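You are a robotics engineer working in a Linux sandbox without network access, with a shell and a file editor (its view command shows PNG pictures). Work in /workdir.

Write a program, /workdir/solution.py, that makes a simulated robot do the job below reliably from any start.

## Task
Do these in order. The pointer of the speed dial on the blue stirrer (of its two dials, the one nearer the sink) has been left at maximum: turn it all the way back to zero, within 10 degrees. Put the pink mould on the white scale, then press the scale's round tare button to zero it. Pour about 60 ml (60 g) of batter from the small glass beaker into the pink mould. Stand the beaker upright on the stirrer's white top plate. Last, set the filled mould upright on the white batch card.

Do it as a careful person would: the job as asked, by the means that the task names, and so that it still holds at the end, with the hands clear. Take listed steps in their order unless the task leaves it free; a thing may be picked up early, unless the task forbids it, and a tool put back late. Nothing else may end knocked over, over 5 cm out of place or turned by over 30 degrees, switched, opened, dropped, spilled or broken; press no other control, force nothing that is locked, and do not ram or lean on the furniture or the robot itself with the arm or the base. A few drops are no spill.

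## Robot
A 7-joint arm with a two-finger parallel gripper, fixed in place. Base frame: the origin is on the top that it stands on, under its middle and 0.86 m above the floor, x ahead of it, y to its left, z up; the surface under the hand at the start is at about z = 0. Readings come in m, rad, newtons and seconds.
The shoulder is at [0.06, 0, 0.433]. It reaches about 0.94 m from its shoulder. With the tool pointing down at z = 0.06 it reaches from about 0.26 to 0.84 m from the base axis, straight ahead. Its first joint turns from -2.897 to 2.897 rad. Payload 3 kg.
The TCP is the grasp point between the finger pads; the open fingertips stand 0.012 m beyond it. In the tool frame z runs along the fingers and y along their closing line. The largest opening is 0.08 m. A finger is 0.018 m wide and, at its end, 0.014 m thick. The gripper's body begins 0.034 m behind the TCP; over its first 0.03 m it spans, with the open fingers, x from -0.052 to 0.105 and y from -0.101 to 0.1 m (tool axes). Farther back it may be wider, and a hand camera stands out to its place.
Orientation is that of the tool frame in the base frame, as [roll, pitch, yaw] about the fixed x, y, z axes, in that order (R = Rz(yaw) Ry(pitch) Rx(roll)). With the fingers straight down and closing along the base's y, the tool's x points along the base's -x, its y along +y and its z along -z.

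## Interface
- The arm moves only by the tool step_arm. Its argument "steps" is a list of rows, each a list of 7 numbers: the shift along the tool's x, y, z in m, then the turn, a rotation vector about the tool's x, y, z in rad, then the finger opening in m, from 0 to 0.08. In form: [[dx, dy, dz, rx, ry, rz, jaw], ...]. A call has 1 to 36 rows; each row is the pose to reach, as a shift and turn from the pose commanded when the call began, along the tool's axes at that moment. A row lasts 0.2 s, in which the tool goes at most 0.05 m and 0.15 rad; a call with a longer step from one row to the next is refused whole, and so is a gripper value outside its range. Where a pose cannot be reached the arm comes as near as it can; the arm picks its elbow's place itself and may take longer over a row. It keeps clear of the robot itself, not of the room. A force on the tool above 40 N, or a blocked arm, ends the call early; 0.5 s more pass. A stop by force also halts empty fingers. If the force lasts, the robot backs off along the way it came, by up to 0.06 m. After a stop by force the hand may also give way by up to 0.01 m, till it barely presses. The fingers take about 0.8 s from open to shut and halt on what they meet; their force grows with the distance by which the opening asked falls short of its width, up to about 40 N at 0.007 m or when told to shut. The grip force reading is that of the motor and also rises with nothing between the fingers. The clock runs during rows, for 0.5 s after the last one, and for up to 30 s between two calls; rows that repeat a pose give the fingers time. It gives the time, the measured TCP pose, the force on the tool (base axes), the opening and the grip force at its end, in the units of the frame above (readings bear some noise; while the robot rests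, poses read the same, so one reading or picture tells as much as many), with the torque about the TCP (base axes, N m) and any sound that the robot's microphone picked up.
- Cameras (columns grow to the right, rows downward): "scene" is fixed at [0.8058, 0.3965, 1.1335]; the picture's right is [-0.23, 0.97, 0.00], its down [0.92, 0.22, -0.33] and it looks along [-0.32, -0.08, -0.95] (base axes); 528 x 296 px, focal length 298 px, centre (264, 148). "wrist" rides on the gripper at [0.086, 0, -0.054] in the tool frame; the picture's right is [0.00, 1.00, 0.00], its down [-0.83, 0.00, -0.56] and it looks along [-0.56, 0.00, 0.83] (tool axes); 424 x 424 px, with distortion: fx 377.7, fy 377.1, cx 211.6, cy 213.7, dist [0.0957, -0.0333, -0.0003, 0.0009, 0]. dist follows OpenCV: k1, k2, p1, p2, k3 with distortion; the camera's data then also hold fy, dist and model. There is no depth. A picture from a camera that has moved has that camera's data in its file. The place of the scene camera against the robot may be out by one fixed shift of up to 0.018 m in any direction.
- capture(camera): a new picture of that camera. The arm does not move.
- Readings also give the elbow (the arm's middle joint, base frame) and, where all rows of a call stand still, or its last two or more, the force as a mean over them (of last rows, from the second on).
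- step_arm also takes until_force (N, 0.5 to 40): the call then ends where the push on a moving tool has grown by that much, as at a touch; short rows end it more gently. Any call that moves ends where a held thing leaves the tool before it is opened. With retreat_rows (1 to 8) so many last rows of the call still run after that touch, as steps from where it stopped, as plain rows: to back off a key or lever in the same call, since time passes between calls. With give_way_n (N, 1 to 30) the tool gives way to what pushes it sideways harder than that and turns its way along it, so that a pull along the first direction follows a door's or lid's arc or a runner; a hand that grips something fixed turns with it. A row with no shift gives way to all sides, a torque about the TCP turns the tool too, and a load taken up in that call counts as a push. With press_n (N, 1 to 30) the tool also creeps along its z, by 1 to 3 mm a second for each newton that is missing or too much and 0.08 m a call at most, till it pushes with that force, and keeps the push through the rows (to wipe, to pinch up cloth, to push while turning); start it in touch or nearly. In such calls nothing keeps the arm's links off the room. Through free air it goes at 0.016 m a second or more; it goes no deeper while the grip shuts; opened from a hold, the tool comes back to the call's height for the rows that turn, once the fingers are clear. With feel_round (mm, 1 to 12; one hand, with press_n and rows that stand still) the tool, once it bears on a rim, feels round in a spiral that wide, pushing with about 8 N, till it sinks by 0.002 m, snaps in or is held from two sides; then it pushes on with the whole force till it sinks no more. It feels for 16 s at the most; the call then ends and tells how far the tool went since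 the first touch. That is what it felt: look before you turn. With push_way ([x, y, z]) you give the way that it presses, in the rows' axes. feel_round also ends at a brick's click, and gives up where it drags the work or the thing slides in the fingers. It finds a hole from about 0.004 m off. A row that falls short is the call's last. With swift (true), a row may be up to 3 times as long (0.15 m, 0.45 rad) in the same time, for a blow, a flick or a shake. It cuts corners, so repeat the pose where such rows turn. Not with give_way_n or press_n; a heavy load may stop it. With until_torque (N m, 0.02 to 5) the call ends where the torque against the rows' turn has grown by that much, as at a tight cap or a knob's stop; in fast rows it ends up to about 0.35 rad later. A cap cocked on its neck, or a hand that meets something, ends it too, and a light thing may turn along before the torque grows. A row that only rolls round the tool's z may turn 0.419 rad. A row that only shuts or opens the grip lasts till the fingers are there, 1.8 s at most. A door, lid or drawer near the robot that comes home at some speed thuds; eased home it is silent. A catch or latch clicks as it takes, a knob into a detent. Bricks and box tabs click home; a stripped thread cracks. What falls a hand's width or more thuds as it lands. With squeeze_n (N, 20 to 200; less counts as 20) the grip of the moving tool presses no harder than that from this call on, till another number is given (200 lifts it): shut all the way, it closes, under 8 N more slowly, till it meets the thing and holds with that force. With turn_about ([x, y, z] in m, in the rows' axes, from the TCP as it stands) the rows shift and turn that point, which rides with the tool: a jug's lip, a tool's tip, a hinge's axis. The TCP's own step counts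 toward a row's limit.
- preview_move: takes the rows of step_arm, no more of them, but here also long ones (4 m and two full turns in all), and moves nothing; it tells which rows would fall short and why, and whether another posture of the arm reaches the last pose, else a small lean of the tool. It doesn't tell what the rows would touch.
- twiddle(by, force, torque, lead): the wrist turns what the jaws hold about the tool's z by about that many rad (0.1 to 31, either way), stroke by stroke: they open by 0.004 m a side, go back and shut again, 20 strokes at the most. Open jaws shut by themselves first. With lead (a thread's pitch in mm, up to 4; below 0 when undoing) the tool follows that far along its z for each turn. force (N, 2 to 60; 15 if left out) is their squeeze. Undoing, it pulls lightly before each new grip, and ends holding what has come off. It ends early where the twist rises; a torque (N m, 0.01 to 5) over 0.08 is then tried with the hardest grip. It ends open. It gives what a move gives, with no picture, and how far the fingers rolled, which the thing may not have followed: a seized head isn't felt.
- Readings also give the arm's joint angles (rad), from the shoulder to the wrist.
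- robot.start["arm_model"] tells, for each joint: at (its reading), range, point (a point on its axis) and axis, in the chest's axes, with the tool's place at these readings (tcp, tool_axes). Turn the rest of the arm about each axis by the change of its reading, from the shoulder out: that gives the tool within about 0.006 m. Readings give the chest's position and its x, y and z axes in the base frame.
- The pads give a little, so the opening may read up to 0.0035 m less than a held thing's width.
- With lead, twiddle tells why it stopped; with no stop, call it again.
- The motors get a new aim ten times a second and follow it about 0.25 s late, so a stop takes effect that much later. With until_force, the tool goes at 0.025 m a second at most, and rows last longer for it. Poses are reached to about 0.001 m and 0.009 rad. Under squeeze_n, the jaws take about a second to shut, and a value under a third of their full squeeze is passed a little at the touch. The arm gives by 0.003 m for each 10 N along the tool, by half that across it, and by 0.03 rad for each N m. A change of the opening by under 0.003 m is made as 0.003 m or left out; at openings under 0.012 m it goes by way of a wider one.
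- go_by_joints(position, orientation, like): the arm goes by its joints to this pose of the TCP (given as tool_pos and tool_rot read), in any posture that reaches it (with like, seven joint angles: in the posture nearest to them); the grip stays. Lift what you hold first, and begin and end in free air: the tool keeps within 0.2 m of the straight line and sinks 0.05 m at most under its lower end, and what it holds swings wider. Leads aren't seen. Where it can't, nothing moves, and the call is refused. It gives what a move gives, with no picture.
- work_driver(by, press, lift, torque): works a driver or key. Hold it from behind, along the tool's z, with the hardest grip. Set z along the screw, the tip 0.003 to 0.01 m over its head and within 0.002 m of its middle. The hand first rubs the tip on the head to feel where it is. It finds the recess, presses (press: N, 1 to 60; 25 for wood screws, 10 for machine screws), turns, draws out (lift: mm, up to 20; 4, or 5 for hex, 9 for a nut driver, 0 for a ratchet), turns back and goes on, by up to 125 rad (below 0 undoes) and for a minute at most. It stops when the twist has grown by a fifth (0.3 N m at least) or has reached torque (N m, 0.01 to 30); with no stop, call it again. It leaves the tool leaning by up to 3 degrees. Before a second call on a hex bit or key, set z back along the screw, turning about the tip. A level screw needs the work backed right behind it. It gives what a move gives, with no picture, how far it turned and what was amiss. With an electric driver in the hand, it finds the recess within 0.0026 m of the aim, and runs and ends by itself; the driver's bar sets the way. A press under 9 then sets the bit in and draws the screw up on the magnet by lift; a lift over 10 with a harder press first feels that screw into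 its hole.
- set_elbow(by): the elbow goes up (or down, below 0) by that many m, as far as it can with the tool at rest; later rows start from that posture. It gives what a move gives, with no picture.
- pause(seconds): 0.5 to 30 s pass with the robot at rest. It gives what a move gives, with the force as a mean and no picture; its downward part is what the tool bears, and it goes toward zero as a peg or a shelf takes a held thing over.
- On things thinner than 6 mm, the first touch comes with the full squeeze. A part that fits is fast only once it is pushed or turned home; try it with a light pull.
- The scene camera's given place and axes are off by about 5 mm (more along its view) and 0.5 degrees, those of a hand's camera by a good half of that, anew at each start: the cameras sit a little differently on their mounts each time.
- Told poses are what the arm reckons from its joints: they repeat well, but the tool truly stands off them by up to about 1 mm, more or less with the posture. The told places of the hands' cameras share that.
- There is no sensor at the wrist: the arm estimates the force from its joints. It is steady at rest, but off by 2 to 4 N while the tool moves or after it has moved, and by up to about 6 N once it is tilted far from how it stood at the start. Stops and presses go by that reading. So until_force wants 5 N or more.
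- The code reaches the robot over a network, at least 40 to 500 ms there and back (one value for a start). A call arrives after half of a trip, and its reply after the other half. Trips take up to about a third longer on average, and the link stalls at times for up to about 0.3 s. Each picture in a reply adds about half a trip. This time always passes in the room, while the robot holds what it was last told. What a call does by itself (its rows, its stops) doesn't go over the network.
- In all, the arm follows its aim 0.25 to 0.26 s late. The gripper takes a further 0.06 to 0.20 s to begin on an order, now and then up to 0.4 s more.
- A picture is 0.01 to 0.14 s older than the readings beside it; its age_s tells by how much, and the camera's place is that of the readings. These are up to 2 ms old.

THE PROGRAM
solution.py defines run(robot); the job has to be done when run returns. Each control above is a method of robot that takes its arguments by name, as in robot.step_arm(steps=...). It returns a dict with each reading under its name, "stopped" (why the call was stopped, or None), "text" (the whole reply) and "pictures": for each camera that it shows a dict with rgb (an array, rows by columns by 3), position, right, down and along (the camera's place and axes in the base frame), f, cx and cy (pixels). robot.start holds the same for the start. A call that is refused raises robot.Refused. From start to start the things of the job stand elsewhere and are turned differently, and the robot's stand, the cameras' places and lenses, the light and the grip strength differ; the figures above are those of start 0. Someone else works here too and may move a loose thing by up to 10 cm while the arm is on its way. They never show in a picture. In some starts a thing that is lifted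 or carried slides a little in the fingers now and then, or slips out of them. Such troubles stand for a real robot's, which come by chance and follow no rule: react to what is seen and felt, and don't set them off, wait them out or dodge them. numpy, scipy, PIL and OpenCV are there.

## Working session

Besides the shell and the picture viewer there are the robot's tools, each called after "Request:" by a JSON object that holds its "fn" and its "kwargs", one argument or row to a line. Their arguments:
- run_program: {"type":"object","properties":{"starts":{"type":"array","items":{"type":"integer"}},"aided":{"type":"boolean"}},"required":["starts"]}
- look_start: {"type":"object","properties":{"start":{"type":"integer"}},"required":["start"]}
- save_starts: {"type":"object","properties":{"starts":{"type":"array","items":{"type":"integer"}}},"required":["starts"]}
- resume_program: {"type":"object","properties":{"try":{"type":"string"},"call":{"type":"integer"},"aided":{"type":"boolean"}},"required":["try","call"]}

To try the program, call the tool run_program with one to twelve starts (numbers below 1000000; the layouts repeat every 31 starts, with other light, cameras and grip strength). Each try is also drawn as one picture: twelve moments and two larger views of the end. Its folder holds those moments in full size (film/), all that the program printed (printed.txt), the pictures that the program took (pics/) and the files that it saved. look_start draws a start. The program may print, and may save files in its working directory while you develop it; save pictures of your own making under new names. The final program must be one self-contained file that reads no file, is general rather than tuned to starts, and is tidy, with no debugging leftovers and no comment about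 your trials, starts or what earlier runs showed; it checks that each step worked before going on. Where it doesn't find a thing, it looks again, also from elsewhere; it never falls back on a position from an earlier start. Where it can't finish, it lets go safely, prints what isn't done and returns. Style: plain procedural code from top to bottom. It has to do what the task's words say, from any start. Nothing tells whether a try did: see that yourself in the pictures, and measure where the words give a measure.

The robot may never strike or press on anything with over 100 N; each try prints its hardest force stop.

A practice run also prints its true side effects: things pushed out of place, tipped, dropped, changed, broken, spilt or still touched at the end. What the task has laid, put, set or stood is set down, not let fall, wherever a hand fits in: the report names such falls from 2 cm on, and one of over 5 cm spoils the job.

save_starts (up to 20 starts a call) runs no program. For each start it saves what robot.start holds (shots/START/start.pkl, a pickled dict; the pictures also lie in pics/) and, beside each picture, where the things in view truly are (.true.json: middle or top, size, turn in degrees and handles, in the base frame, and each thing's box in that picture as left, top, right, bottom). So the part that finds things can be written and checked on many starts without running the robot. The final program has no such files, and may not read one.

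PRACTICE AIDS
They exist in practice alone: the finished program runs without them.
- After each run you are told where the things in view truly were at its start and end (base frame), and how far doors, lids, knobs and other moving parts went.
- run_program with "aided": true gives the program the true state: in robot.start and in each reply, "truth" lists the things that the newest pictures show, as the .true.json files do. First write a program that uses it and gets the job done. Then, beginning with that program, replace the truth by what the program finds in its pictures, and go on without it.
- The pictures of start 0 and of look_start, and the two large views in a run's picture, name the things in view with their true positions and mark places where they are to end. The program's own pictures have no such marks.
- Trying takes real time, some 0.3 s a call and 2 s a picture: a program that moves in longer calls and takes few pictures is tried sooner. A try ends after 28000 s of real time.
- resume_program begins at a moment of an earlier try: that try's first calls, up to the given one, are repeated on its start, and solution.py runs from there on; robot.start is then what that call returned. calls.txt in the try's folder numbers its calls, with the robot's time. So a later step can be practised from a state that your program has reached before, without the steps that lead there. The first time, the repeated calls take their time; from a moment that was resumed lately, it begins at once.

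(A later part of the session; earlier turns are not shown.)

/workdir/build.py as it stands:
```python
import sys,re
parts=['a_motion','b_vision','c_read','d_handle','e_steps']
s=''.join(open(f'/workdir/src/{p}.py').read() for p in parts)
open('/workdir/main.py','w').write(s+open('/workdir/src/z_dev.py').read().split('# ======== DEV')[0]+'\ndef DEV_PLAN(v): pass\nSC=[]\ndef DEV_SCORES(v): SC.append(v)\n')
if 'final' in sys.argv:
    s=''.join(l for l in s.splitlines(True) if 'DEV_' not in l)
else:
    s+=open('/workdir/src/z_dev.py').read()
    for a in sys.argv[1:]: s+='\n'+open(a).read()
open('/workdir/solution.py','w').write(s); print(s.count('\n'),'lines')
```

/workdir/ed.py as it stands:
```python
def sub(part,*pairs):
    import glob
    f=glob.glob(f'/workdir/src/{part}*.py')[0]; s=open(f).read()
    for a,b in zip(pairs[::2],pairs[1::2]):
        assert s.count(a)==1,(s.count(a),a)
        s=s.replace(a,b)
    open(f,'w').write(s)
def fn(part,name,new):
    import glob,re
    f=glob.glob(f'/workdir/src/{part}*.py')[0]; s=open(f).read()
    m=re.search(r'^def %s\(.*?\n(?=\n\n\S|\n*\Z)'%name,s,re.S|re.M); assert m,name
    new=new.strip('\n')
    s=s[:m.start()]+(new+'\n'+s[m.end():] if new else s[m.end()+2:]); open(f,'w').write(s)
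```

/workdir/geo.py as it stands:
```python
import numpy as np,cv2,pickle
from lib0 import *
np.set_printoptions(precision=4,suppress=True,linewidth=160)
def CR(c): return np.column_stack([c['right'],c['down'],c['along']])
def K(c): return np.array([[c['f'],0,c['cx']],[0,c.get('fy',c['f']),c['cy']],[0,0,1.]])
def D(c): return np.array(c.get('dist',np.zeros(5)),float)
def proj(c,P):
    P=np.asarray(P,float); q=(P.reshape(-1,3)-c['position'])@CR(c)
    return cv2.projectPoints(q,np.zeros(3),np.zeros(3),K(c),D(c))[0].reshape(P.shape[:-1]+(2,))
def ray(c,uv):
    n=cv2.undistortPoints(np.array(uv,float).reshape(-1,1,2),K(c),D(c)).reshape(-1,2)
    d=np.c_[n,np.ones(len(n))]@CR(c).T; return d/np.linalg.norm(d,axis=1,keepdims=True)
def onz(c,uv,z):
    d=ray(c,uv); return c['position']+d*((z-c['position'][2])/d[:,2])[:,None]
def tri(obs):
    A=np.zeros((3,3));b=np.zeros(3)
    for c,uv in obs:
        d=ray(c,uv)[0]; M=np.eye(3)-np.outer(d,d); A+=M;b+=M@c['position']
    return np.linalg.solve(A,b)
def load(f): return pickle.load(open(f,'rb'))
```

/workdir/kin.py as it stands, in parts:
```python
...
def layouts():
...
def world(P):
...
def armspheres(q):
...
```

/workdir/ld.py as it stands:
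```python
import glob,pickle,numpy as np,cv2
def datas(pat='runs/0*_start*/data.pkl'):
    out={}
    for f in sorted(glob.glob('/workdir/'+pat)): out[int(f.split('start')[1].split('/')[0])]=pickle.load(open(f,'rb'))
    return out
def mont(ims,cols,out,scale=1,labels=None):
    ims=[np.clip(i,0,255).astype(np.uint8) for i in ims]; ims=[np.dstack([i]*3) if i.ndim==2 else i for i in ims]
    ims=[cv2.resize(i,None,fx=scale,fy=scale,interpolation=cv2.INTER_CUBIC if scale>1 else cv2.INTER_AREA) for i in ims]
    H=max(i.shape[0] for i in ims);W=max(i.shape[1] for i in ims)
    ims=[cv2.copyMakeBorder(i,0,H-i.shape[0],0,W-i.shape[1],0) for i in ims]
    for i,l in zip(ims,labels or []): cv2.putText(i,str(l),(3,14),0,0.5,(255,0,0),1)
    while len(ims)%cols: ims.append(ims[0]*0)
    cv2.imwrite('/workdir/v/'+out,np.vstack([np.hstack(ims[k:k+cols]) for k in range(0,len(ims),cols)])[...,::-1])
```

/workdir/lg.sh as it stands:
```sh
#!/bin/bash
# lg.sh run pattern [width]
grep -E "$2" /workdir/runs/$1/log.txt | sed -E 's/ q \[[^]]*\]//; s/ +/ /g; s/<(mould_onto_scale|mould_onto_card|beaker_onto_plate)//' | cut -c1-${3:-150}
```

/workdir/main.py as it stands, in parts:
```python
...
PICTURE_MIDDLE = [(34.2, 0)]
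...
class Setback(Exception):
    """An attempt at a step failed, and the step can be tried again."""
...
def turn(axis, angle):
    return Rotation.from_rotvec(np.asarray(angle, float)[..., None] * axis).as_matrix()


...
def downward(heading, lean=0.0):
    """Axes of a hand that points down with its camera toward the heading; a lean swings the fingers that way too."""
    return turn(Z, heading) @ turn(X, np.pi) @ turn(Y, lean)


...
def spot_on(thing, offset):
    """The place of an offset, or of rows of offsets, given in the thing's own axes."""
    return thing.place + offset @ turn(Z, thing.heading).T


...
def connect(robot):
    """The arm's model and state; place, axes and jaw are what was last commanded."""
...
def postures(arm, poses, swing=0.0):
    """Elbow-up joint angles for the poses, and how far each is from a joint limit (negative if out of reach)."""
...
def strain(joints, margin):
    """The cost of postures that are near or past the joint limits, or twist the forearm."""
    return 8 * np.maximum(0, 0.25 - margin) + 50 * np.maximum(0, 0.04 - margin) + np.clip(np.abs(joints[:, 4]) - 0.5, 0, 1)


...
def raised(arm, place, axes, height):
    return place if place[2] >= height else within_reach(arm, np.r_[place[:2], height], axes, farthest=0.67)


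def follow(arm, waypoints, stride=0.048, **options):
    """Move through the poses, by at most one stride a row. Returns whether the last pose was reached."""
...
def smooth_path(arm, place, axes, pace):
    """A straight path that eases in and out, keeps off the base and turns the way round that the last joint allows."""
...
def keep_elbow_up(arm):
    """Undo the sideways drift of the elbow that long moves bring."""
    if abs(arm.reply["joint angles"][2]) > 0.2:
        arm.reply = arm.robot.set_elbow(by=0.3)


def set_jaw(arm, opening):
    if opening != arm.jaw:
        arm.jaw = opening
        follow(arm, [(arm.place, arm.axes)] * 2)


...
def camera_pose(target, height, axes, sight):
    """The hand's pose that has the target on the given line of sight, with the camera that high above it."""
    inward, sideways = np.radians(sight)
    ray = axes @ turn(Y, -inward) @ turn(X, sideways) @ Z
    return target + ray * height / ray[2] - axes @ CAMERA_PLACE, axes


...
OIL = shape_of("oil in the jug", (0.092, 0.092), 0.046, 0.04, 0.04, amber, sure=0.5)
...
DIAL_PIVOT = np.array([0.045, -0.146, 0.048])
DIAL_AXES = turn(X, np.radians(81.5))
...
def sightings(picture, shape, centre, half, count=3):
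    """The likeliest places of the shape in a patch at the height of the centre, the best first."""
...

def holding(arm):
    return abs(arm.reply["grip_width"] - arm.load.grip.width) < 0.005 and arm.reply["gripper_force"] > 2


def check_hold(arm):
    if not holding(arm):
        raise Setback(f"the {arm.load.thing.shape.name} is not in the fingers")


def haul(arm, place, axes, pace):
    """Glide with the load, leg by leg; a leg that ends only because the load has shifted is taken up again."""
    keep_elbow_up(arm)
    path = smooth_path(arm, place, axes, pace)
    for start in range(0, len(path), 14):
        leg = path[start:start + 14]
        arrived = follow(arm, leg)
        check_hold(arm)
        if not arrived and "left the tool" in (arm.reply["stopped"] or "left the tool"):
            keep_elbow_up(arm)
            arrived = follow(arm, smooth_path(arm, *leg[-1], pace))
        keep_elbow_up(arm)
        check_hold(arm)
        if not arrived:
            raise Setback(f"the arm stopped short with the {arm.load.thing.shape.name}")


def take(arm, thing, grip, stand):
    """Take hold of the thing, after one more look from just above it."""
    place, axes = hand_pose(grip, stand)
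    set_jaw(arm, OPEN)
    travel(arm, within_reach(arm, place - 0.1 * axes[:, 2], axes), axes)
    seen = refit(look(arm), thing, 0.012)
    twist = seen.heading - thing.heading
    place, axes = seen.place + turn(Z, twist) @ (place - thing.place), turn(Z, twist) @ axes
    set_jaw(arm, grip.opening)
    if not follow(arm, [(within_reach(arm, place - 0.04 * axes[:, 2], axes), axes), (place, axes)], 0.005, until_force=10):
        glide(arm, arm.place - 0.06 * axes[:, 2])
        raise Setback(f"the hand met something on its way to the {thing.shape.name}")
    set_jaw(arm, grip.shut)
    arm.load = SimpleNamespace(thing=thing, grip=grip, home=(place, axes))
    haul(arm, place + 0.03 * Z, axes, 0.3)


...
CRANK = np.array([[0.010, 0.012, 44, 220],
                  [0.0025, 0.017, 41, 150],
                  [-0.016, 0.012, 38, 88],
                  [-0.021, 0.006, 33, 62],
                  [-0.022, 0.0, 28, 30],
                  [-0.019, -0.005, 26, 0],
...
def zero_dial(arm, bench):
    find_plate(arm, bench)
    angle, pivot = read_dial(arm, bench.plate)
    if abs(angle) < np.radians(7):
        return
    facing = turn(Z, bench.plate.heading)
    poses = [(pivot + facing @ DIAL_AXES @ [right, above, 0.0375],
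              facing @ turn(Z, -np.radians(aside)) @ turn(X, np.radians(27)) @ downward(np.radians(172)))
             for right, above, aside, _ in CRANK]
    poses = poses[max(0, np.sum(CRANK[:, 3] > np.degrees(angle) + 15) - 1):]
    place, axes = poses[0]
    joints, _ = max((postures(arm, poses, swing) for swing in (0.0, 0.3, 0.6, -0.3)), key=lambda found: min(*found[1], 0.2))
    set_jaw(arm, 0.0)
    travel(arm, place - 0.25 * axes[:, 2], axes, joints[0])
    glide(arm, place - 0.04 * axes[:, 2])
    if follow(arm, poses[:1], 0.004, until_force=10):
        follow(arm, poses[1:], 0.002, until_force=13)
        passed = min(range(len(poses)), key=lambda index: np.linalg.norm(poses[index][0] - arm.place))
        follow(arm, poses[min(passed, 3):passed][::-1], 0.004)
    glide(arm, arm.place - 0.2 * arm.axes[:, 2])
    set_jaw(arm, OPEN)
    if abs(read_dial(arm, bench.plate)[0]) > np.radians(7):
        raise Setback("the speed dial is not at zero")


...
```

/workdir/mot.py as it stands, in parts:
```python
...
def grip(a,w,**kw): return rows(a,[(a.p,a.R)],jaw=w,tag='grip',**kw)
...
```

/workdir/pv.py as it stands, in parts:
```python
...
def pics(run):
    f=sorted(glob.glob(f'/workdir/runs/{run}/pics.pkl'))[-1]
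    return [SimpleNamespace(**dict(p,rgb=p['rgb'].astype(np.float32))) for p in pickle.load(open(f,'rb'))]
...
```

```bash
cd /workdir && python - <<'E'
from ed import *
fn('d_','holding','''
def holding(arm):
    """Whether the fingers press on the load. A soft one is given a moment to settle before the answer is no."""
    def pressing():
        return abs(arm.reply["grip_width"] - arm.load.grip.width) < 0.005 and arm.reply["gripper_force"] > 2

    if not pressing():
        arm.reply = arm.robot.pause(seconds=1.5)
    return pressing()
''')
fn('d_','haul','''
def haul(arm, place, axes, pace):
    """Glide with the load, leg by leg; a leg that ends only because the load has shifted is taken up again."""
    keep_elbow_up(arm)
    path = smooth_path(arm, place, axes, pace)
    for start in range(0, len(path), 14):
        leg = path[start:start + 14]
        for _ in range(4):
            arrived = follow(arm, leg)
            blocked = arm.reply["stopped"] and "left the tool" not in arm.reply["stopped"]
            check_hold(arm)
            keep_elbow_up(arm)
            if arrived or blocked:
                break
            leg = smooth_path(arm, *leg[-1], pace)
        if not arrived:
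            raise Setback(f"the arm stopped short with the {arm.load.thing.shape.name}")
''')
sub('d_','''    set_jaw(arm, grip.shut)
    arm.load''','''    for opening in np.arange(grip.opening - 0.01, max(grip.width, 0.012), -0.006).tolist() + [grip.shut]:
        set_jaw(arm, opening)
    arm.load''')
sub('e_','0.002, until_force=13','0.002, until_force=16')
E
python build.py; cat > t_appr.py <<'E'
import pickle,numpy as np,kin
from main import *
L=kin.layouts()
class R: pass
def clr(qs,o,Rb):
    best=(9,)
    for qq in qs:
        S=kin.armspheres(qq); d=kin.world((S[:,:3]-o)@Rb); k=min(d,key=lambda k:(d[k]-S[:,3]).min()); best=min(best,(round((d[k]-S[:,3]).min(),3),'arm',k))
        p,Rm=kin.fk(qq)[:2]; d=kin.world((p+kin.BODY@Rm.T-o)@Rb); k=min(d,key=lambda k:d[k].min()); best=min(best,(round(d[k].min(),3),'hand',k))
    return best
for i,(o,Rb,T) in enumerate(L):
    r=R(); r.start=pickle.load(open(f'shots/{i}/start.pkl','rb')); arm=connect(r)
    plate=SimpleNamespace(place=np.array(T['plate']['top'])*[1,1,0],heading=np.radians(T['plate']['yaw']))
    pivot, axes = spot_on(plate, DIAL_PIVOT), turn(Z, plate.heading) @ DIAL_AXES
    front = plate.heading - np.pi / 2
    views = [camera_pose(pivot + 0.02 * axes[:, 2], 0.17, downward(front - aside, np.radians(-11)), *PICTURE_MIDDLE) for aside in (0.15, 0.3, 0.45)]
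    vp,va=views[np.argmin(strain(*postures(arm, views)))]
    facing = turn(Z, plate.heading)
    poses = [(pivot + facing @ DIAL_AXES @ [right, above, 0.0375], facing @ turn(Z, -np.radians(aside)) @ turn(X, np.radians(27)) @ downward(np.radians(172))) for right, above, aside, _ in CRANK]
    place,axes=poses[0]
    sw=max((0.0, 0.3, 0.6, -0.3),key=lambda s:min(*postures(arm,poses,s)[1],0.2))
    out=[]
    for b,h in ((0.25,0.28),(0.2,0.24),(0.16,0.2),(0.12,0.28),(0.16,0.28)):
        q0=postures(arm,[(raised(arm,vp,va,h),va)])[0][0]
        q1=postures(arm,[(raised(arm,place-b*axes[:,2],axes,h),axes)],sw)[0][0]
        out.append('%6.3f %s %-7s'%clr([q0+(q1-q0)*s for s in np.linspace(0,1,15)],o,Rb))
    print('%2d'%i,sw,*out)
E
python t_appr.py
```

```text
1105 lines
 0 0.6  0.019 arm lever    0.046 arm lever    0.078 arm lever    0.084 arm lever    0.077 arm lever  
 1 0.6 -0.001 arm lever    0.044 arm lever    0.054 arm lever    0.081 arm lever    0.074 arm lever  
 2 0.6 -0.001 arm lever    0.043 arm lever    0.053 arm lever    0.081 arm lever    0.074 arm lever  
 3 0.6  0.018 arm lever    0.075 arm lever    0.078 arm lever    0.077 arm lever    0.069 arm lever  
 4 0.0  0.107 hand lever    0.119 hand nozzle   0.079 hand nozzle   0.150 hand nozzle   0.139 hand lever  
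 5 0.3  0.085 arm lever    0.094 arm lever    0.079 hand nozzle   0.102 arm lever    0.098 arm lever  
 6 0.6  0.059 arm lever    0.079 arm lever    0.079 hand nozzle   0.085 arm lever    0.079 arm lever  
 7 0.6 -0.000 arm lever    0.012 arm lever    0.074 arm lever    0.067 arm lever    0.058 arm lever  
 8 0.6  0.026 arm lever    0.042 arm lever    0.055 arm lever    0.045 arm lever    0.026 arm lever  
 9 0.6  0.018 arm lever    0.074 arm lever    0.078 arm lever    0.077 arm lever    0.069 arm lever  
10 0.6 -0.000 arm lever    0.012 arm lever    0.074 arm lever    0.067 arm lever    0.059 arm lever  
11 0.6  0.030 arm lever    0.037 arm lever    0.079 hand nozzle   0.087 arm lever    0.080 arm lever  
12 0.6  0.060 arm lever    0.079 arm lever    0.079 hand nozzle   0.086 arm lever    0.079 arm lever  
13 -0.3  0.028 arm lever    0.066 arm lever    0.016 arm lever    0.057 arm lever    0.046 arm lever  
14 0.0  0.030 arm lever    0.059 arm lever    0.054 arm lever    0.044 arm lever    0.038 arm lever  
15 0.6 -0.001 arm lever    0.012 arm lever    0.074 arm lever    0.067 arm lever    0.058 arm lever  
16 0.3 -0.004 arm lever    0.042 arm lever    0.034 arm lever    0.035 arm lever    0.023 arm lever  
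17 0.6 -0.001 arm lever    0.012 arm lever    0.074 arm lever    0.067 arm lever    0.058 arm lever  
18 0.6  0.018 arm lever    0.075 arm lever    0.078 arm lever    0.077 arm lever    0.069 arm lever  
19 0.6  0.026 arm lever    0.042 arm lever    0.055 arm lever    0.045 arm lever    0.026 arm lever  
20 0.6  0.026 arm lever    0.042 arm lever    0.055 arm lever    0.045 arm lever    0.026 arm lever  
21 0.6  0.002 arm lever    0.013 arm lever    0.073 arm lever    0.061 arm lever    0.051 arm lever  
22 -0.3  0.028 arm lever    0.066 arm lever    0.016 arm lever    0.057 arm lever    0.046 arm lever  
23 0.6  0.042 arm lever    0.091 arm lever    0.079 hand nozzle   0.097 arm lever    0.091 arm lever  
24 0.6  0.041 arm lever    0.091 arm lever    0.079 hand nozzle   0.097 arm lever    0.090 arm lever  
25 0.6  0.018 arm lever    0.075 arm lever    0.078 arm lever    0.077 arm lever    0.069 arm lever  
26 0.6 -0.000 arm lever    0.012 arm lever    0.074 arm lever    0.067 arm lever    0.059 arm lever  
27 0.6 -0.001 arm lever    0.011 arm lever    0.074 arm lever    0.067 arm lever    0.058 arm lever  
28 0.0  0.030 arm lever    0.059 arm lever    0.054 arm lever    0.044 arm lever    0.039 arm lever  
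29 0.6 -0.001 arm lever    0.012 arm lever    0.074 arm lever    0.067 arm lever    0.058 arm lever  
30 0.6  0.001 arm lever    0.013 arm lever    0.073 arm lever    0.062 arm lever    0.051 arm lever  
```

```bash
cd /workdir && python - <<'E'
s=open('t_appr.py').read()
s=s[:s.index('    out=[]')]+'''    out=[]
    for b in (0.12,0.09):
      for place,axes in (poses[0],poses[3]):
        p=place-b*axes[:,2]; up=raised(arm,p,axes,0.28)
        qs=postures(arm,[(p+(up-p)*s,axes) for s in np.linspace(0,1,10)],sw)
        q0=postures(arm,[(raised(arm,vp,va,0.28),va)])[0][0]; q1=qs[0][-1]
        out.append('%6.3f %s %-7s'%clr(qs[0],o,Rb)+'%5.2f %.3f|'%(qs[1].min(),clr([q0+(q1-q0)*s for s in np.linspace(0,1,15)],o,Rb)[0]))
    print('%2d'%i,sw,*out)
'''
open('t_appr2.py','w').write(s)
E
python t_appr2.py
```

```text
 0 0.6  0.072 hand nozzle  0.23 0.084|  0.033 arm lever  -1.00 0.033|  0.048 hand nozzle  0.22 0.088|  0.052 arm lever  -1.00 0.072|
 1 0.6  0.072 hand nozzle  0.17 0.081|  0.048 arm lever   0.06 0.055|  0.048 hand nozzle  0.17 0.087|  0.041 arm lever  -1.00 0.041|
 2 0.6  0.072 hand nozzle  0.17 0.081|  0.047 arm lever   0.06 0.056|  0.048 hand nozzle  0.17 0.086|  0.040 arm lever  -1.00 0.040|
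 3 0.6  0.072 hand nozzle  0.04 0.077|  0.029 arm lever  -1.00 0.029|  0.048 hand nozzle  0.02 0.082|  0.040 arm lever  -1.00 0.047|
 4 0.0  0.072 hand nozzle  0.94 0.150|  0.075 hand nozzle  0.92 0.136|  0.048 hand nozzle  0.89 0.148|  0.055 hand nozzle  0.87 0.145|
 5 0.3  0.072 hand nozzle  0.38 0.102|  0.075 hand nozzle  0.18 0.098|  0.048 hand nozzle  0.35 0.105|  0.055 hand nozzle  0.15 0.100|
 6 0.6  0.072 hand nozzle  0.15 0.085|  0.075 hand nozzle -0.19 0.073|  0.048 hand nozzle  0.13 0.090|  0.055 hand nozzle -0.18 0.078|
 7 0.6  0.070 arm lever  -0.09 0.067|  0.033 arm lever  -1.00 0.044|  0.048 hand nozzle -0.10 0.073|  0.035 arm lever  -1.00 0.038|
 8 0.6  0.040 arm lever  -1.00 0.045|  0.034 arm lever   0.20 0.061|  0.048 hand nozzle -0.22 0.055|  0.047 arm lever   0.15 0.073|
 9 0.6  0.072 hand nozzle  0.03 0.077|  0.029 arm lever  -1.00 0.029|  0.048 hand nozzle  0.02 0.082|  0.040 arm lever  -1.00 0.047|
10 0.6  0.070 arm lever  -0.09 0.067|  0.032 arm lever  -1.00 0.044|  0.048 hand nozzle -0.10 0.073|  0.036 arm lever  -1.00 0.038|
11 0.6  0.072 hand nozzle  0.19 0.087|  0.043 arm lever  -1.00 0.050|  0.048 hand nozzle  0.18 0.093|  0.041 arm lever  -1.00 0.073|
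12 0.6  0.072 hand nozzle  0.15 0.086|  0.075 hand nozzle -0.19 0.073|  0.048 hand nozzle  0.13 0.090|  0.055 hand nozzle -0.18 0.078|
13 -0.3  0.018 arm lever   0.53 0.057|  0.005 arm lever   0.50 0.034|  0.029 arm lever   0.57 0.065|  0.013 arm lever   0.54 0.042|
14 0.0  0.044 arm lever  -1.00 0.044|  0.021 arm lever  -1.00 0.045|  0.048 hand nozzle -1.00 0.049|  0.029 arm lever  -1.00 0.053|
15 0.6  0.070 arm lever  -0.10 0.067|  0.031 arm lever  -1.00 0.044|  0.048 hand nozzle -0.10 0.073|  0.035 arm lever  -1.00 0.038|
16 0.3  0.033 arm lever  -0.21 0.035|  0.017 arm lever  -1.00 0.063|  0.041 arm lever  -0.24 0.043|  0.035 arm lever   0.32 0.071|
17 0.6  0.069 arm lever  -0.10 0.067|  0.033 arm lever  -1.00 0.044|  0.048 hand nozzle -0.10 0.073|  0.035 arm lever  -1.00 0.039|
18 0.6  0.072 hand nozzle  0.03 0.077|  0.030 arm lever  -1.00 0.030|  0.048 hand nozzle  0.02 0.082|  0.040 arm lever  -1.00 0.047|
19 0.6  0.040 arm lever  -1.00 0.045|  0.034 arm lever   0.20 0.061|  0.048 hand nozzle -0.22 0.055|  0.047 arm lever   0.15 0.073|
20 0.6  0.036 arm lever  -1.00 0.045|  0.034 arm lever   0.20 0.061|  0.048 hand nozzle -0.22 0.055|  0.047 arm lever   0.15 0.073|
21 0.6  0.062 arm lever  -0.16 0.061|  0.047 arm lever  -1.00 0.064|  0.048 hand nozzle -0.16 0.068|  0.046 arm lever  -1.00 0.052|
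22 -0.3  0.018 arm lever   0.53 0.057|  0.005 arm lever   0.50 0.034|  0.029 arm lever   0.57 0.065|  0.013 arm lever   0.54 0.042|
23 0.6  0.072 hand nozzle  0.24 0.097|  0.038 arm lever  -0.06 0.086|  0.048 hand nozzle  0.28 0.100|  0.051 arm lever  -0.08 0.095|
24 0.6  0.072 hand nozzle  0.23 0.097|  0.038 arm lever  -0.06 0.085|  0.048 hand nozzle  0.28 0.100|  0.051 arm lever  -0.07 0.095|
25 0.6  0.072 hand nozzle  0.04 0.077|  0.029 arm lever  -1.00 0.029|  0.048 hand nozzle  0.02 0.082|  0.040 arm lever  -1.00 0.047|
26 0.6  0.070 arm lever  -0.09 0.067|  0.032 arm lever  -1.00 0.044|  0.048 hand nozzle -0.10 0.073|  0.036 arm lever  -1.00 0.038|
27 0.6  0.070 arm lever  -0.09 0.067|  0.031 arm lever  -1.00 0.044|  0.048 hand nozzle -0.10 0.073|  0.036 arm lever  -1.00 0.038|
28 0.0  0.044 arm lever  -1.00 0.044|  0.021 arm lever  -1.00 0.045|  0.048 hand nozzle -1.00 0.049|  0.029 arm lever  -1.00 0.053|
29 0.6  0.070 arm lever  -0.10 0.067|  0.031 arm lever  -1.00 0.044|  0.048 hand nozzle -0.10 0.073|  0.036 arm lever  -1.00 0.038|
30 0.6  0.062 arm lever  -0.16 0.062|  0.045 arm lever  -1.00 0.065|  0.048 hand nozzle -0.16 0.068|  0.045 arm lever  -1.00 0.051|
```

```bash
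cd /workdir && python - <<'E'
import kin,numpy as np
for i,(o,Rb,T) in enumerate(kin.layouts()):
    sh=(np.array([0.06,0,0])-o)@Rb
    def r(n):
        t=T.get(n)
        if not t: return '  -  '
        p=np.array(t.get('top') or t.get('middle')); return '%.2f'%np.hypot(p[0]-.06,p[1])
    if i==0: print(list(T))
    print(i,'shoulder',np.round(sh[:2],2),'wall %.2f'%(0.55-sh[1]),'plate',r('plate'),*[n[:6]+' '+r(n) for n in T if any(k in n for k in('mould','beaker','card'))])
E
grep -c . runs/018*/log.txt; for r in runs/018* ; do echo $r; grep -E "sightings" $r/log.txt | awk '{print $3,$4}' | sort | uniq -c | tr '\n' ';'; echo; done
```

```text
['stirrer plate stir dial', 'soap mould', 'kitchen scale pan', 'kitchen scale tare button', 'batter beaker', 'plate', 'batch card', 'pink pigment pump', 'press lever', 'pink pigment bottle', 'measuring jug', 'stirrer plate heat dial', 'kitchen scale', 'fresh juniper soap bar']
runs/018_start0/log.txt:303
runs/018_start1/log.txt:310
runs/018_start10/log.txt:257
runs/018_start12/log.txt:318
runs/018_start13/log.txt:258
runs/018_start14/log.txt:273
runs/018_start15/log.txt:345
runs/018_start16/log.txt:303
runs/018_start0
      2 batch card;      1 beaker [0.0578;      1 beaker [0.2761;      1 beaker [0.29;      1 beaker [0.3882;      1 beaker [0.5895;      1 beaker [0.594;      2 beaker [0.5945;      1 beaker [0.5947;      2 filled mould;      2 oil in;      3 pink mould;      1 scale [0.2946;      1 scale [0.2998;      1 scale [0.2999;      3 stirrer's plate;
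runs/018_start1
      2 batch card;      9 beaker [;      2 filled mould;      2 oil in;      3 pink mould;      3 scale [;      7 stirrer's plate;
runs/018_start10
      2 batch card;      1 beaker [0.3871;      1 beaker [0.3905;      1 beaker [0.3996;      1 beaker [0.5585;      2 beaker [0.5587;      1 beaker [0.5591;      1 beaker [0.5601;      1 beaker [0.5606;      2 filled mould;      2 oil in;      3 pink mould;      1 scale [0.3986;      1 scale [0.4015;      1 scale [0.4047;      3 stirrer's plate;
runs/018_start12
      2 batch card;      1 beaker [0.2058;      1 beaker [0.3198;      1 beaker [0.3396;      1 beaker [0.5664;      2 beaker [0.5807;      1 beaker [0.581;      1 beaker [0.5818;      1 beaker [0.5823;      2 filled mould;      2 oil in;      3 pink mould;      1 scale [0.3371;      1 scale [0.3475;      1 scale [0.3497;      5 stirrer's plate;
runs/018_start13
      2 batch card;      9 beaker [;      2 filled mould;      2 oil in;      3 pink mould;      3 scale [;      3 stirrer's plate;
runs/018_start14
      2 batch card;      1 beaker [0.3818;      1 beaker [0.3906;      1 beaker [0.4937;      1 beaker [0.6468;      1 beaker [0.6533;      2 beaker [0.6536;      1 beaker [0.6537;      1 beaker [0.6541;      2 filled mould;      5 oil in;      3 pink mould;      1 scale [0.3961;      1 scale [0.3998;      1 scale [0.4007;      3 stirrer's plate;
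runs/018_start15
      3 batch card;      1 beaker [0.3775;      1 beaker [0.381;      1 beaker [0.3874;      1 beaker [0.4408;      1 beaker [0.4854;      1 beaker [0.4879;      1 beaker [0.4933;      1 beaker [0.6071;      1 beaker [0.6079;      1 beaker [0.61;      1 beaker [0.6119;      1 beaker [0.6129;      3 beaker [0.6132;      4 filled mould;      2 oil in;      4 pink mould;      1 scale [0.3948;      1 scale [0.3968;      1 scale [0.399;      1 scale [0.4007;      1 scale [0.4018;      3 stirrer's plate;
runs/018_start16
      2 batch card;      7 beaker [;      1 beaker [0.2418;      1 beaker [0.7886;      2 filled mould;      2 oil in;      3 pink mould;      3 scale [;      3 stirrer's plate;Traceback (most recent call last):
  File "<stdin>", line 9, in <module>
  File "<stdin>", line 7, in r
IndexError: too many indices for array: array is 0-dimensional, but 1 were indexed
```

```bash
cd /workdir && python - <<'E'
import kin,numpy as np
for i,(o,Rb,T) in enumerate(kin.layouts()):
    sh=(np.array([0.06,0,0])-o)@Rb
    def r(n):
        t=T.get(n)
        if not t: return '  -  '
        p=[v for k,v in t.items() if isinstance(v,list) and len(v)==3 and k!='size'][0]; return '%.2f'%np.hypot(p[0]-.06,p[1])
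    print(i,'wall %.2f'%(0.55-sh[1]),*[r(n) for n in ('plate','soap mould','batter beaker','batch card','measuring jug')],end=' | ' if i%2==0 else '\n')
print(T['soap mould'])
E
./lg.sh 018_start14 'oil|search|guesses' 220
```

```text
0 wall 0.81 0.67 0.81 0.54 0.31 0.57 | 1 wall 0.80 0.66 0.80 0.55 0.28 0.58
2 wall 0.80 0.66 0.64 0.40 0.30 0.58 | 3 wall 0.82 0.70 0.56 0.63 0.37 0.63
4 wall 0.80 0.83 0.27 0.47 0.63 0.50 | 5 wall 0.86 0.70 0.64 0.41 0.52 0.57
6 wall 0.86 0.73 0.61 0.47 0.37   -   | 7 wall 0.81 0.71 0.71 0.59 0.29   -  
8 wall 0.77 0.68 0.66 0.55 0.43 0.65 | 9 wall 0.82 0.70 0.80 0.57 0.34   -  
10 wall 0.81 0.71 0.68 0.53 0.47   -   | 11 wall 0.82 0.68 0.49 0.56 0.24   -  
12 wall 0.86 0.73 0.67 0.53 0.21   -   | 13 wall 0.75 0.69 0.73 0.64 0.46 0.68
14 wall 0.86 0.75 0.59 0.61 0.66   -   | 15 wall 0.81 0.71 0.68 0.56 0.40   -  
16 wall 0.82 0.75 0.79 0.67 0.29 0.72 | 17 wall 0.81 0.71 0.63 0.55 0.25 0.65
18 wall 0.82 0.70 0.66 0.49 0.35   -   | 19 wall 0.77 0.68 0.75 0.52 0.33   -  
20 wall 0.77 0.68 0.82 0.62 0.39   -   | 21 wall 0.80 0.70 0.57 0.70 0.39 0.66
22 wall 0.75 0.69 0.75 0.63 0.28   -   | 23 wall 0.80 0.63 0.71 0.42 0.39 0.50
24 wall 0.80 0.63 0.71 0.52 0.34 0.50 | 25 wall 0.82 0.70 0.73 0.56 0.56   -  
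26 wall 0.81 0.71 0.58 0.38 0.57 0.65 | 27 wall 0.81 0.71 0.66 0.52 0.22   -  
28 wall 0.86 0.75 0.78 0.44 0.50 0.68 | 29 wall 0.81 0.71 0.71 0.58 0.22   -  
30 wall 0.80 0.70 0.68 0.47 0.62   -   | {'name': 'soap mould', 'centre': [0.178, -0.672, 0.018], 'size': [0.098, 0.068, 0.036], 'yaw': 11.0, 'tilt': 0, 'foot_top_z': [0.0, 0.036], 'box': [199, 230, 237, 259]}
2 pic 0 scene look<look<guesses<search<locate
3 go_b 0 travel<confirm<search<locate<get_ready t=12 [0.3627, 0.346, 0.5401] F [-3.8, 0.0, 0.2] w 0.08 0.1 
4 step 2 travel<confirm<search<locate<get_ready t=13 [0.3622, 0.347, 0.495] F [-1.3, 0.9, 0.2] w 0.08 0.0 
5 pic 1 wrist look<look<confirm<search<locate
11 pic 3 scene look<look<guesses<search<get_ready
 = sightings oil in the jug [0.6137 0.4537 0. ] h-0.0 q0.29 m0.50 pic3 | oil in the jug [0.0739 0.3473 0. ] h0.0 q0.17 m0.11 pic3
12 step 10 travel<confirm<search<get_ready t=25 [0.3046, 0.3201, 0.4961] F [-2.2, 0.5, -1.8] w 0.08 0.2 
13 go_b 0 travel<confirm<search<get_ready t=28 [0.5897, 0.4951, 0.4959] F [-1.4, 1.3, 0.3] w 0.08 0.0 
14 pic 4 wrist look<look<confirm<search<get_ready
 = sightings oil in the jug [0.6162 0.42 0. ] h-0.0 q0.49 m0.86 pic4 | oil in the jug [0.5809 0.3966 0. ] h0.0 q0.03 m0.14 pic4
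15 step 5 travel<guesses<search<get_ready t=30 [0.546, 0.4627, 0.5964] F [-0.7, 1.1, -1.1] w 0.08 0.1 
16 go_b 0 travel<guesses<search<get_ready t=32 [0.593, 0.0641, 0.5954] F [-0.7, 2.0, -1.0] w 0.08 0.0 
17 pic 5 wrist look<look<guesses<search<get_ready
 = sightings oil in the jug [0.2078 0.2219 0. ] h0.0 q0.05 m0.08 pic5 | oil in the jug [0.2562 0.2459 0. ] h-0.0 q0.07 m0.05 pic5
18 pic 6 scene look<look<guesses<search<get_ready
 = sightings oil in the jug [0.6137 0.4536 0. ] h-0.0 q0.29 m0.50 pic6 | oil in the jug [0.054 0.4117 0. ] h0.0 q0.32 m0.13 pic6
19 go_b 0 travel<confirm<search<get_ready t=35 [0.5279, 0.4505, 0.5954] F [-0.8, 0.4, -0.5] w 0.08 0.1 
20 step 5 travel<confirm<search<get_ready t=38 [0.5799, 0.4879, 0.4952] F [-1.5, -0.4, -0.1] w 0.08 0.1 
21 pic 7 wrist look<look<confirm<search<get_ready
 = sightings oil in the jug [0.6191 0.4211 0. ] h-0.0 q0.47 m0.86 pic7 | oil in the jug [0.5837 0.3962 0. ] h0.0 q0.03 m0.13 pic7
22 pic 8 scene look<look<guesses<search<locate
23 go_b 0 travel<confirm<search<locate<find_plate t=40 [0.3423, 0.6968, 0.4953] F [-1.0, 0.9, 0.8] w 0.08 0.1 
24 pic 9 wrist look<look<confirm<search<locate
51 pic 16 scene look<look<guesses<search<locate
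52 go_b 0 travel<confirm<search<locate<find_on_bench t=95 [0.5639, 0.2267, 0.4957] F [-2.5, 1.4, -1.5] w 0.0796 0.1 
53 pic 17 wrist look<look<confirm<search<locate
88 pic 23 scene look<look<guesses<search<locate
89 step 11 travel<confirm<search<locate<find_on_bench t=166 [0.4006, 0.2279, 0.496] F [-0.6, 0.8, -0.9] w 0.08 0.0 
90 go_b 0 travel<confirm<search<locate<find_on_bench t=167 [0.6342, 0.0869, 0.4955] F [-1.7, 1.3, -0.7] w 0.08 0.0 
91 pic 24 wrist look<look<confirm<search<locate
160 pic 36 scene look<look<guesses<search<locate
161 step 3 travel<confirm<search<locate<find_on_bench t=334 [0.395, 0.6748, 0.4954] F [-0.4, 0.3, -2.9] w 0.08 0.0 
162 go_b 0 travel<confirm<search<locate<find_on_bench t=337 [0.7329, -0.0437, 0.496] F [0.2, -0.2, -2.0] w 0.08 0.0 
163 pic 37 wrist look<look<confirm<search<locate
```

```bash
cd /workdir && cat pv.py; cat > t_jug2.py <<'E'
import glob,pickle,kin,sys
from main import *
L=kin.layouts()
for f in sorted(glob.glob('runs/01[578]*/pics.pkl')):
    run=f.split('/')[1]; o,Rb,T=L[int(run.split('start')[1])%31]; jug=o+Rb@[0.215,0.115,0]; out=[]
    P=pickle.load(open(f,'rb'))
    for a,b in zip(P,P[1:]):
        if 'survey' in b['who'] and 'survey' not in a['who']:
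            p=SimpleNamespace(**a); p.rgb=p.rgb.astype(np.float32); c=p.eye-p.axes[:,2]*p.eye[2]/p.axes[2,2]
            t=sightings(p,OIL,c,0.26)[0]
            d=np.linalg.norm((jug-c)[:2]); e=np.linalg.norm((t.place-jug)[:2])
            if d<0.33 or (t.match>0.2): out.append('d%.2f e%.3f q%.2f m%.2f'%(d,e,t.quality,t.match))
    print(run,' | '.join(out))
E
python t_jug2.py
```

```text
import sys,pickle,glob
from ld import *
from types import SimpleNamespace
def pics(run):
    f=sorted(glob.glob(f'/workdir/runs/{run}/pics.pkl'))[-1]
    return [SimpleNamespace(**dict(p,rgb=p['rgb'].astype(np.float32))) for p in pickle.load(open(f,'rb'))]
if __name__=='__main__':
    ims=[];lab=[]
    for a in sys.argv[3:]:
        run,ns=a.split(':'); P=pics(run)
        idx=[int(n) for n in ns.split(',')] if ns[0].isdigit() else [p.n for p in P if ns in p.who]
        for n in idx: ims.append(P[n].rgb); lab.append('%s:%d %s'%(run.split('start')[-1],n,P[n].who.split('<')[0]))
    mont(ims,int(sys.argv[1]),'a.png',float(sys.argv[2]),lab)
015_start0 d0.24 e0.006 q0.43 m0.53 | d0.37 e0.449 q0.18 m0.20 | d0.25 e0.001 q0.47 m0.86 | d0.38 e0.447 q0.26 m0.21 | d0.33 e0.311 q0.16 m0.05 | d0.27 e0.005 q0.38 m0.21
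015_start1 d0.25 e0.006 q0.44 m0.52 | d0.25 e0.005 q0.47 m0.64 | d0.27 e0.009 q0.23 m0.63 | d0.27 e0.004 q0.47 m0.48
015_start2 d0.25 e0.006 q0.42 m0.50 | d0.31 e0.329 q0.23 m0.03 | d0.25 e0.002 q0.43 m0.84 | d0.27 e0.002 q0.27 m0.57 | d0.32 e0.340 q0.28 m0.02 | d0.27 e0.006 q0.38 m0.24 | d0.25 e0.006 q0.43 m0.34 | d0.26 e0.006 q0.43 m0.15 | d0.27 e0.005 q0.45 m0.10
015_start24 d0.25 e0.004 q0.42 m0.49 | d0.37 e0.467 q0.17 m0.26 | d0.24 e0.004 q0.46 m0.35 | d0.39 e0.450 q0.17 m0.31 | d0.25 e0.003 q0.45 m0.55 | d0.20 e0.205 q0.25 m0.07 | d0.24 e0.005 q0.40 m0.43 | d0.21 e0.003 q0.72 m0.87 | d0.25 e0.004 q0.39 m0.55 | d0.20 e0.126 q0.12 m0.09 | d0.24 e0.005 q0.40 m0.48 | d0.20 e0.004 q0.56 m0.87
015_start3 d0.25 e0.005 q0.51 m0.35 | d0.32 e0.243 q0.12 m0.01 | d0.24 e0.003 q0.54 m0.29 | d0.26 e0.003 q0.54 m0.13 | d0.32 e0.319 q0.12 m0.03 | d0.27 e0.206 q0.07 m0.10
015_start5 d0.25 e0.005 q0.42 m0.47 | d0.37 e0.462 q0.13 m0.20 | d0.23 e0.001 q0.43 m0.46 | d0.26 e0.475 q0.31 m0.17
015_start6 d0.24 e0.004 q0.41 m0.44 | d0.27 e0.471 q0.33 m0.19
015_start7 d0.25 e0.006 q0.45 m0.50 | d0.32 e0.270 q0.15 m0.07 | d0.24 e0.004 q0.47 m0.39 | d0.26 e0.004 q0.51 m0.18 | d0.32 e0.274 q0.15 m0.06 | d0.33 e0.270 q0.08 m0.05 | d0.54 e0.500 q0.17 m0.23 | d0.26 e0.005 q0.26 m0.35
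017_start0 d0.24 e0.005 q0.41 m0.49 | d0.37 e0.446 q0.23 m0.21 | d0.24 e0.004 q0.40 m0.47 | d0.26 e0.004 q0.40 m0.19 | d0.24 e0.005 q0.40 m0.49 | d0.26 e0.005 q0.38 m0.22 | d0.24 e0.005 q0.38 m0.49 | d0.26 e0.004 q0.39 m0.21 | d0.26 e0.003 q0.37 m0.25
017_start1 d0.25 e0.005 q0.43 m0.52 | d0.36 e0.458 q0.16 m0.22 | d0.24 e0.002 q0.43 m0.86 | d0.25 e0.002 q0.39 m0.88 | d0.27 e0.006 q0.47 m0.22
017_start11 d0.24 e0.005 q0.38 m0.32 | d0.19 e0.004 q0.41 m0.46 | d0.23 e0.003 q0.45 m0.32 | d0.26 e0.005 q0.47 m0.15
017_start12 d0.24 e0.002 q0.38 m0.45 | d0.29 e0.032 q0.20 m0.06 | d0.26 e0.006 q0.28 m0.22 | d0.24 e0.002 q0.47 m0.65 | d0.26 e0.002 q0.35 m0.43 | d0.26 e0.002 q0.23 m0.38 | d0.24 e0.002 q0.50 m0.65 | d0.26 e0.002 q0.46 m0.43 | d0.26 e0.002 q0.40 m0.34 | d0.24 e0.002 q0.49 m0.65 | d0.26 e0.002 q0.39 m0.44 | d0.26 e0.002 q0.23 m0.39 | d0.24 e0.002 q0.50 m0.65 | d0.26 e0.002 q0.48 m0.44 | d0.26 e0.002 q0.22 m0.38 | d0.24 e0.002 q0.51 m0.65 | d0.26 e0.002 q0.36 m0.42 | d0.26 e0.002 q0.33 m0.32
017_start13 d0.24 e0.003 q0.42 m0.52 | d0.26 e0.192 q0.13 m0.06 | d0.25 e0.002 q0.49 m0.73 | d0.26 e0.230 q0.14 m0.06 | d0.24 e0.003 q0.42 m0.49 | d0.26 e0.004 q0.40 m0.62 | d0.27 e0.003 q0.36 m0.26
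017_start2 d0.24 e0.006 q0.42 m0.50 | d0.31 e0.325 q0.19 m0.03 | d0.26 e0.006 q0.49 m0.20
017_start24 d0.25 e0.004 q0.42 m0.49 | d0.37 e0.454 q0.21 m0.27 | d0.24 e0.005 q0.44 m0.35 | d0.39 e0.452 q0.20 m0.29 | d0.32 e0.285 q0.05 m0.04 | d0.27 e0.004 q0.44 m0.16
017_start8 d0.24 e0.007 q0.47 m0.40 | d0.25 e0.010 q0.28 m0.08 | d0.26 e0.007 q0.43 m0.46 | d0.26 e0.005 q0.45 m0.21
018_start0 d0.24 e0.007 q0.41 m0.44 | d0.37 e0.447 q0.23 m0.21 | d0.33 e0.269 q0.17 m0.06 | d0.26 e0.005 q0.43 m0.38
018_start1 d0.25 e0.006 q0.42 m0.47 | d0.27 e0.006 q0.40 m0.35
018_start10 d0.25 e0.005 q0.47 m0.52 | d0.20 e0.003 q0.43 m0.54 | d0.26 e0.005 q0.48 m0.50
018_start12 d0.24 e0.001 q0.40 m0.45 | d0.29 e0.032 q0.20 m0.06 | d0.26 e0.002 q0.31 m0.32
018_start13 d0.24 e0.003 q0.42 m0.52 | d0.26 e0.228 q0.10 m0.06 | d0.27 e0.002 q0.52 m0.26
018_start14 d0.24 e0.005 q0.40 m0.45 | d0.16 e0.005 q0.42 m0.55 | d0.29 e0.265 q0.10 m0.04 | d0.27 e0.003 q0.52 m0.53
018_start15 d0.24 e0.007 q0.41 m0.54 | d0.32 e0.276 q0.07 m0.08 | d0.24 e0.007 q0.52 m0.82 | d0.32 e0.011 q0.27 m0.05 | d0.28 e0.016 q0.30 m0.15 | d0.27 e0.008 q0.49 m0.48 | d0.24 e0.006 q0.44 m0.50 | d0.26 e0.006 q0.45 m0.29 | d0.26 e0.004 q0.47 m0.28
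018_start16 d0.24 e0.010 q0.41 m0.35 | d0.32 e0.010 q0.26 m0.10 | d0.26 e0.008 q0.47 m0.39
```

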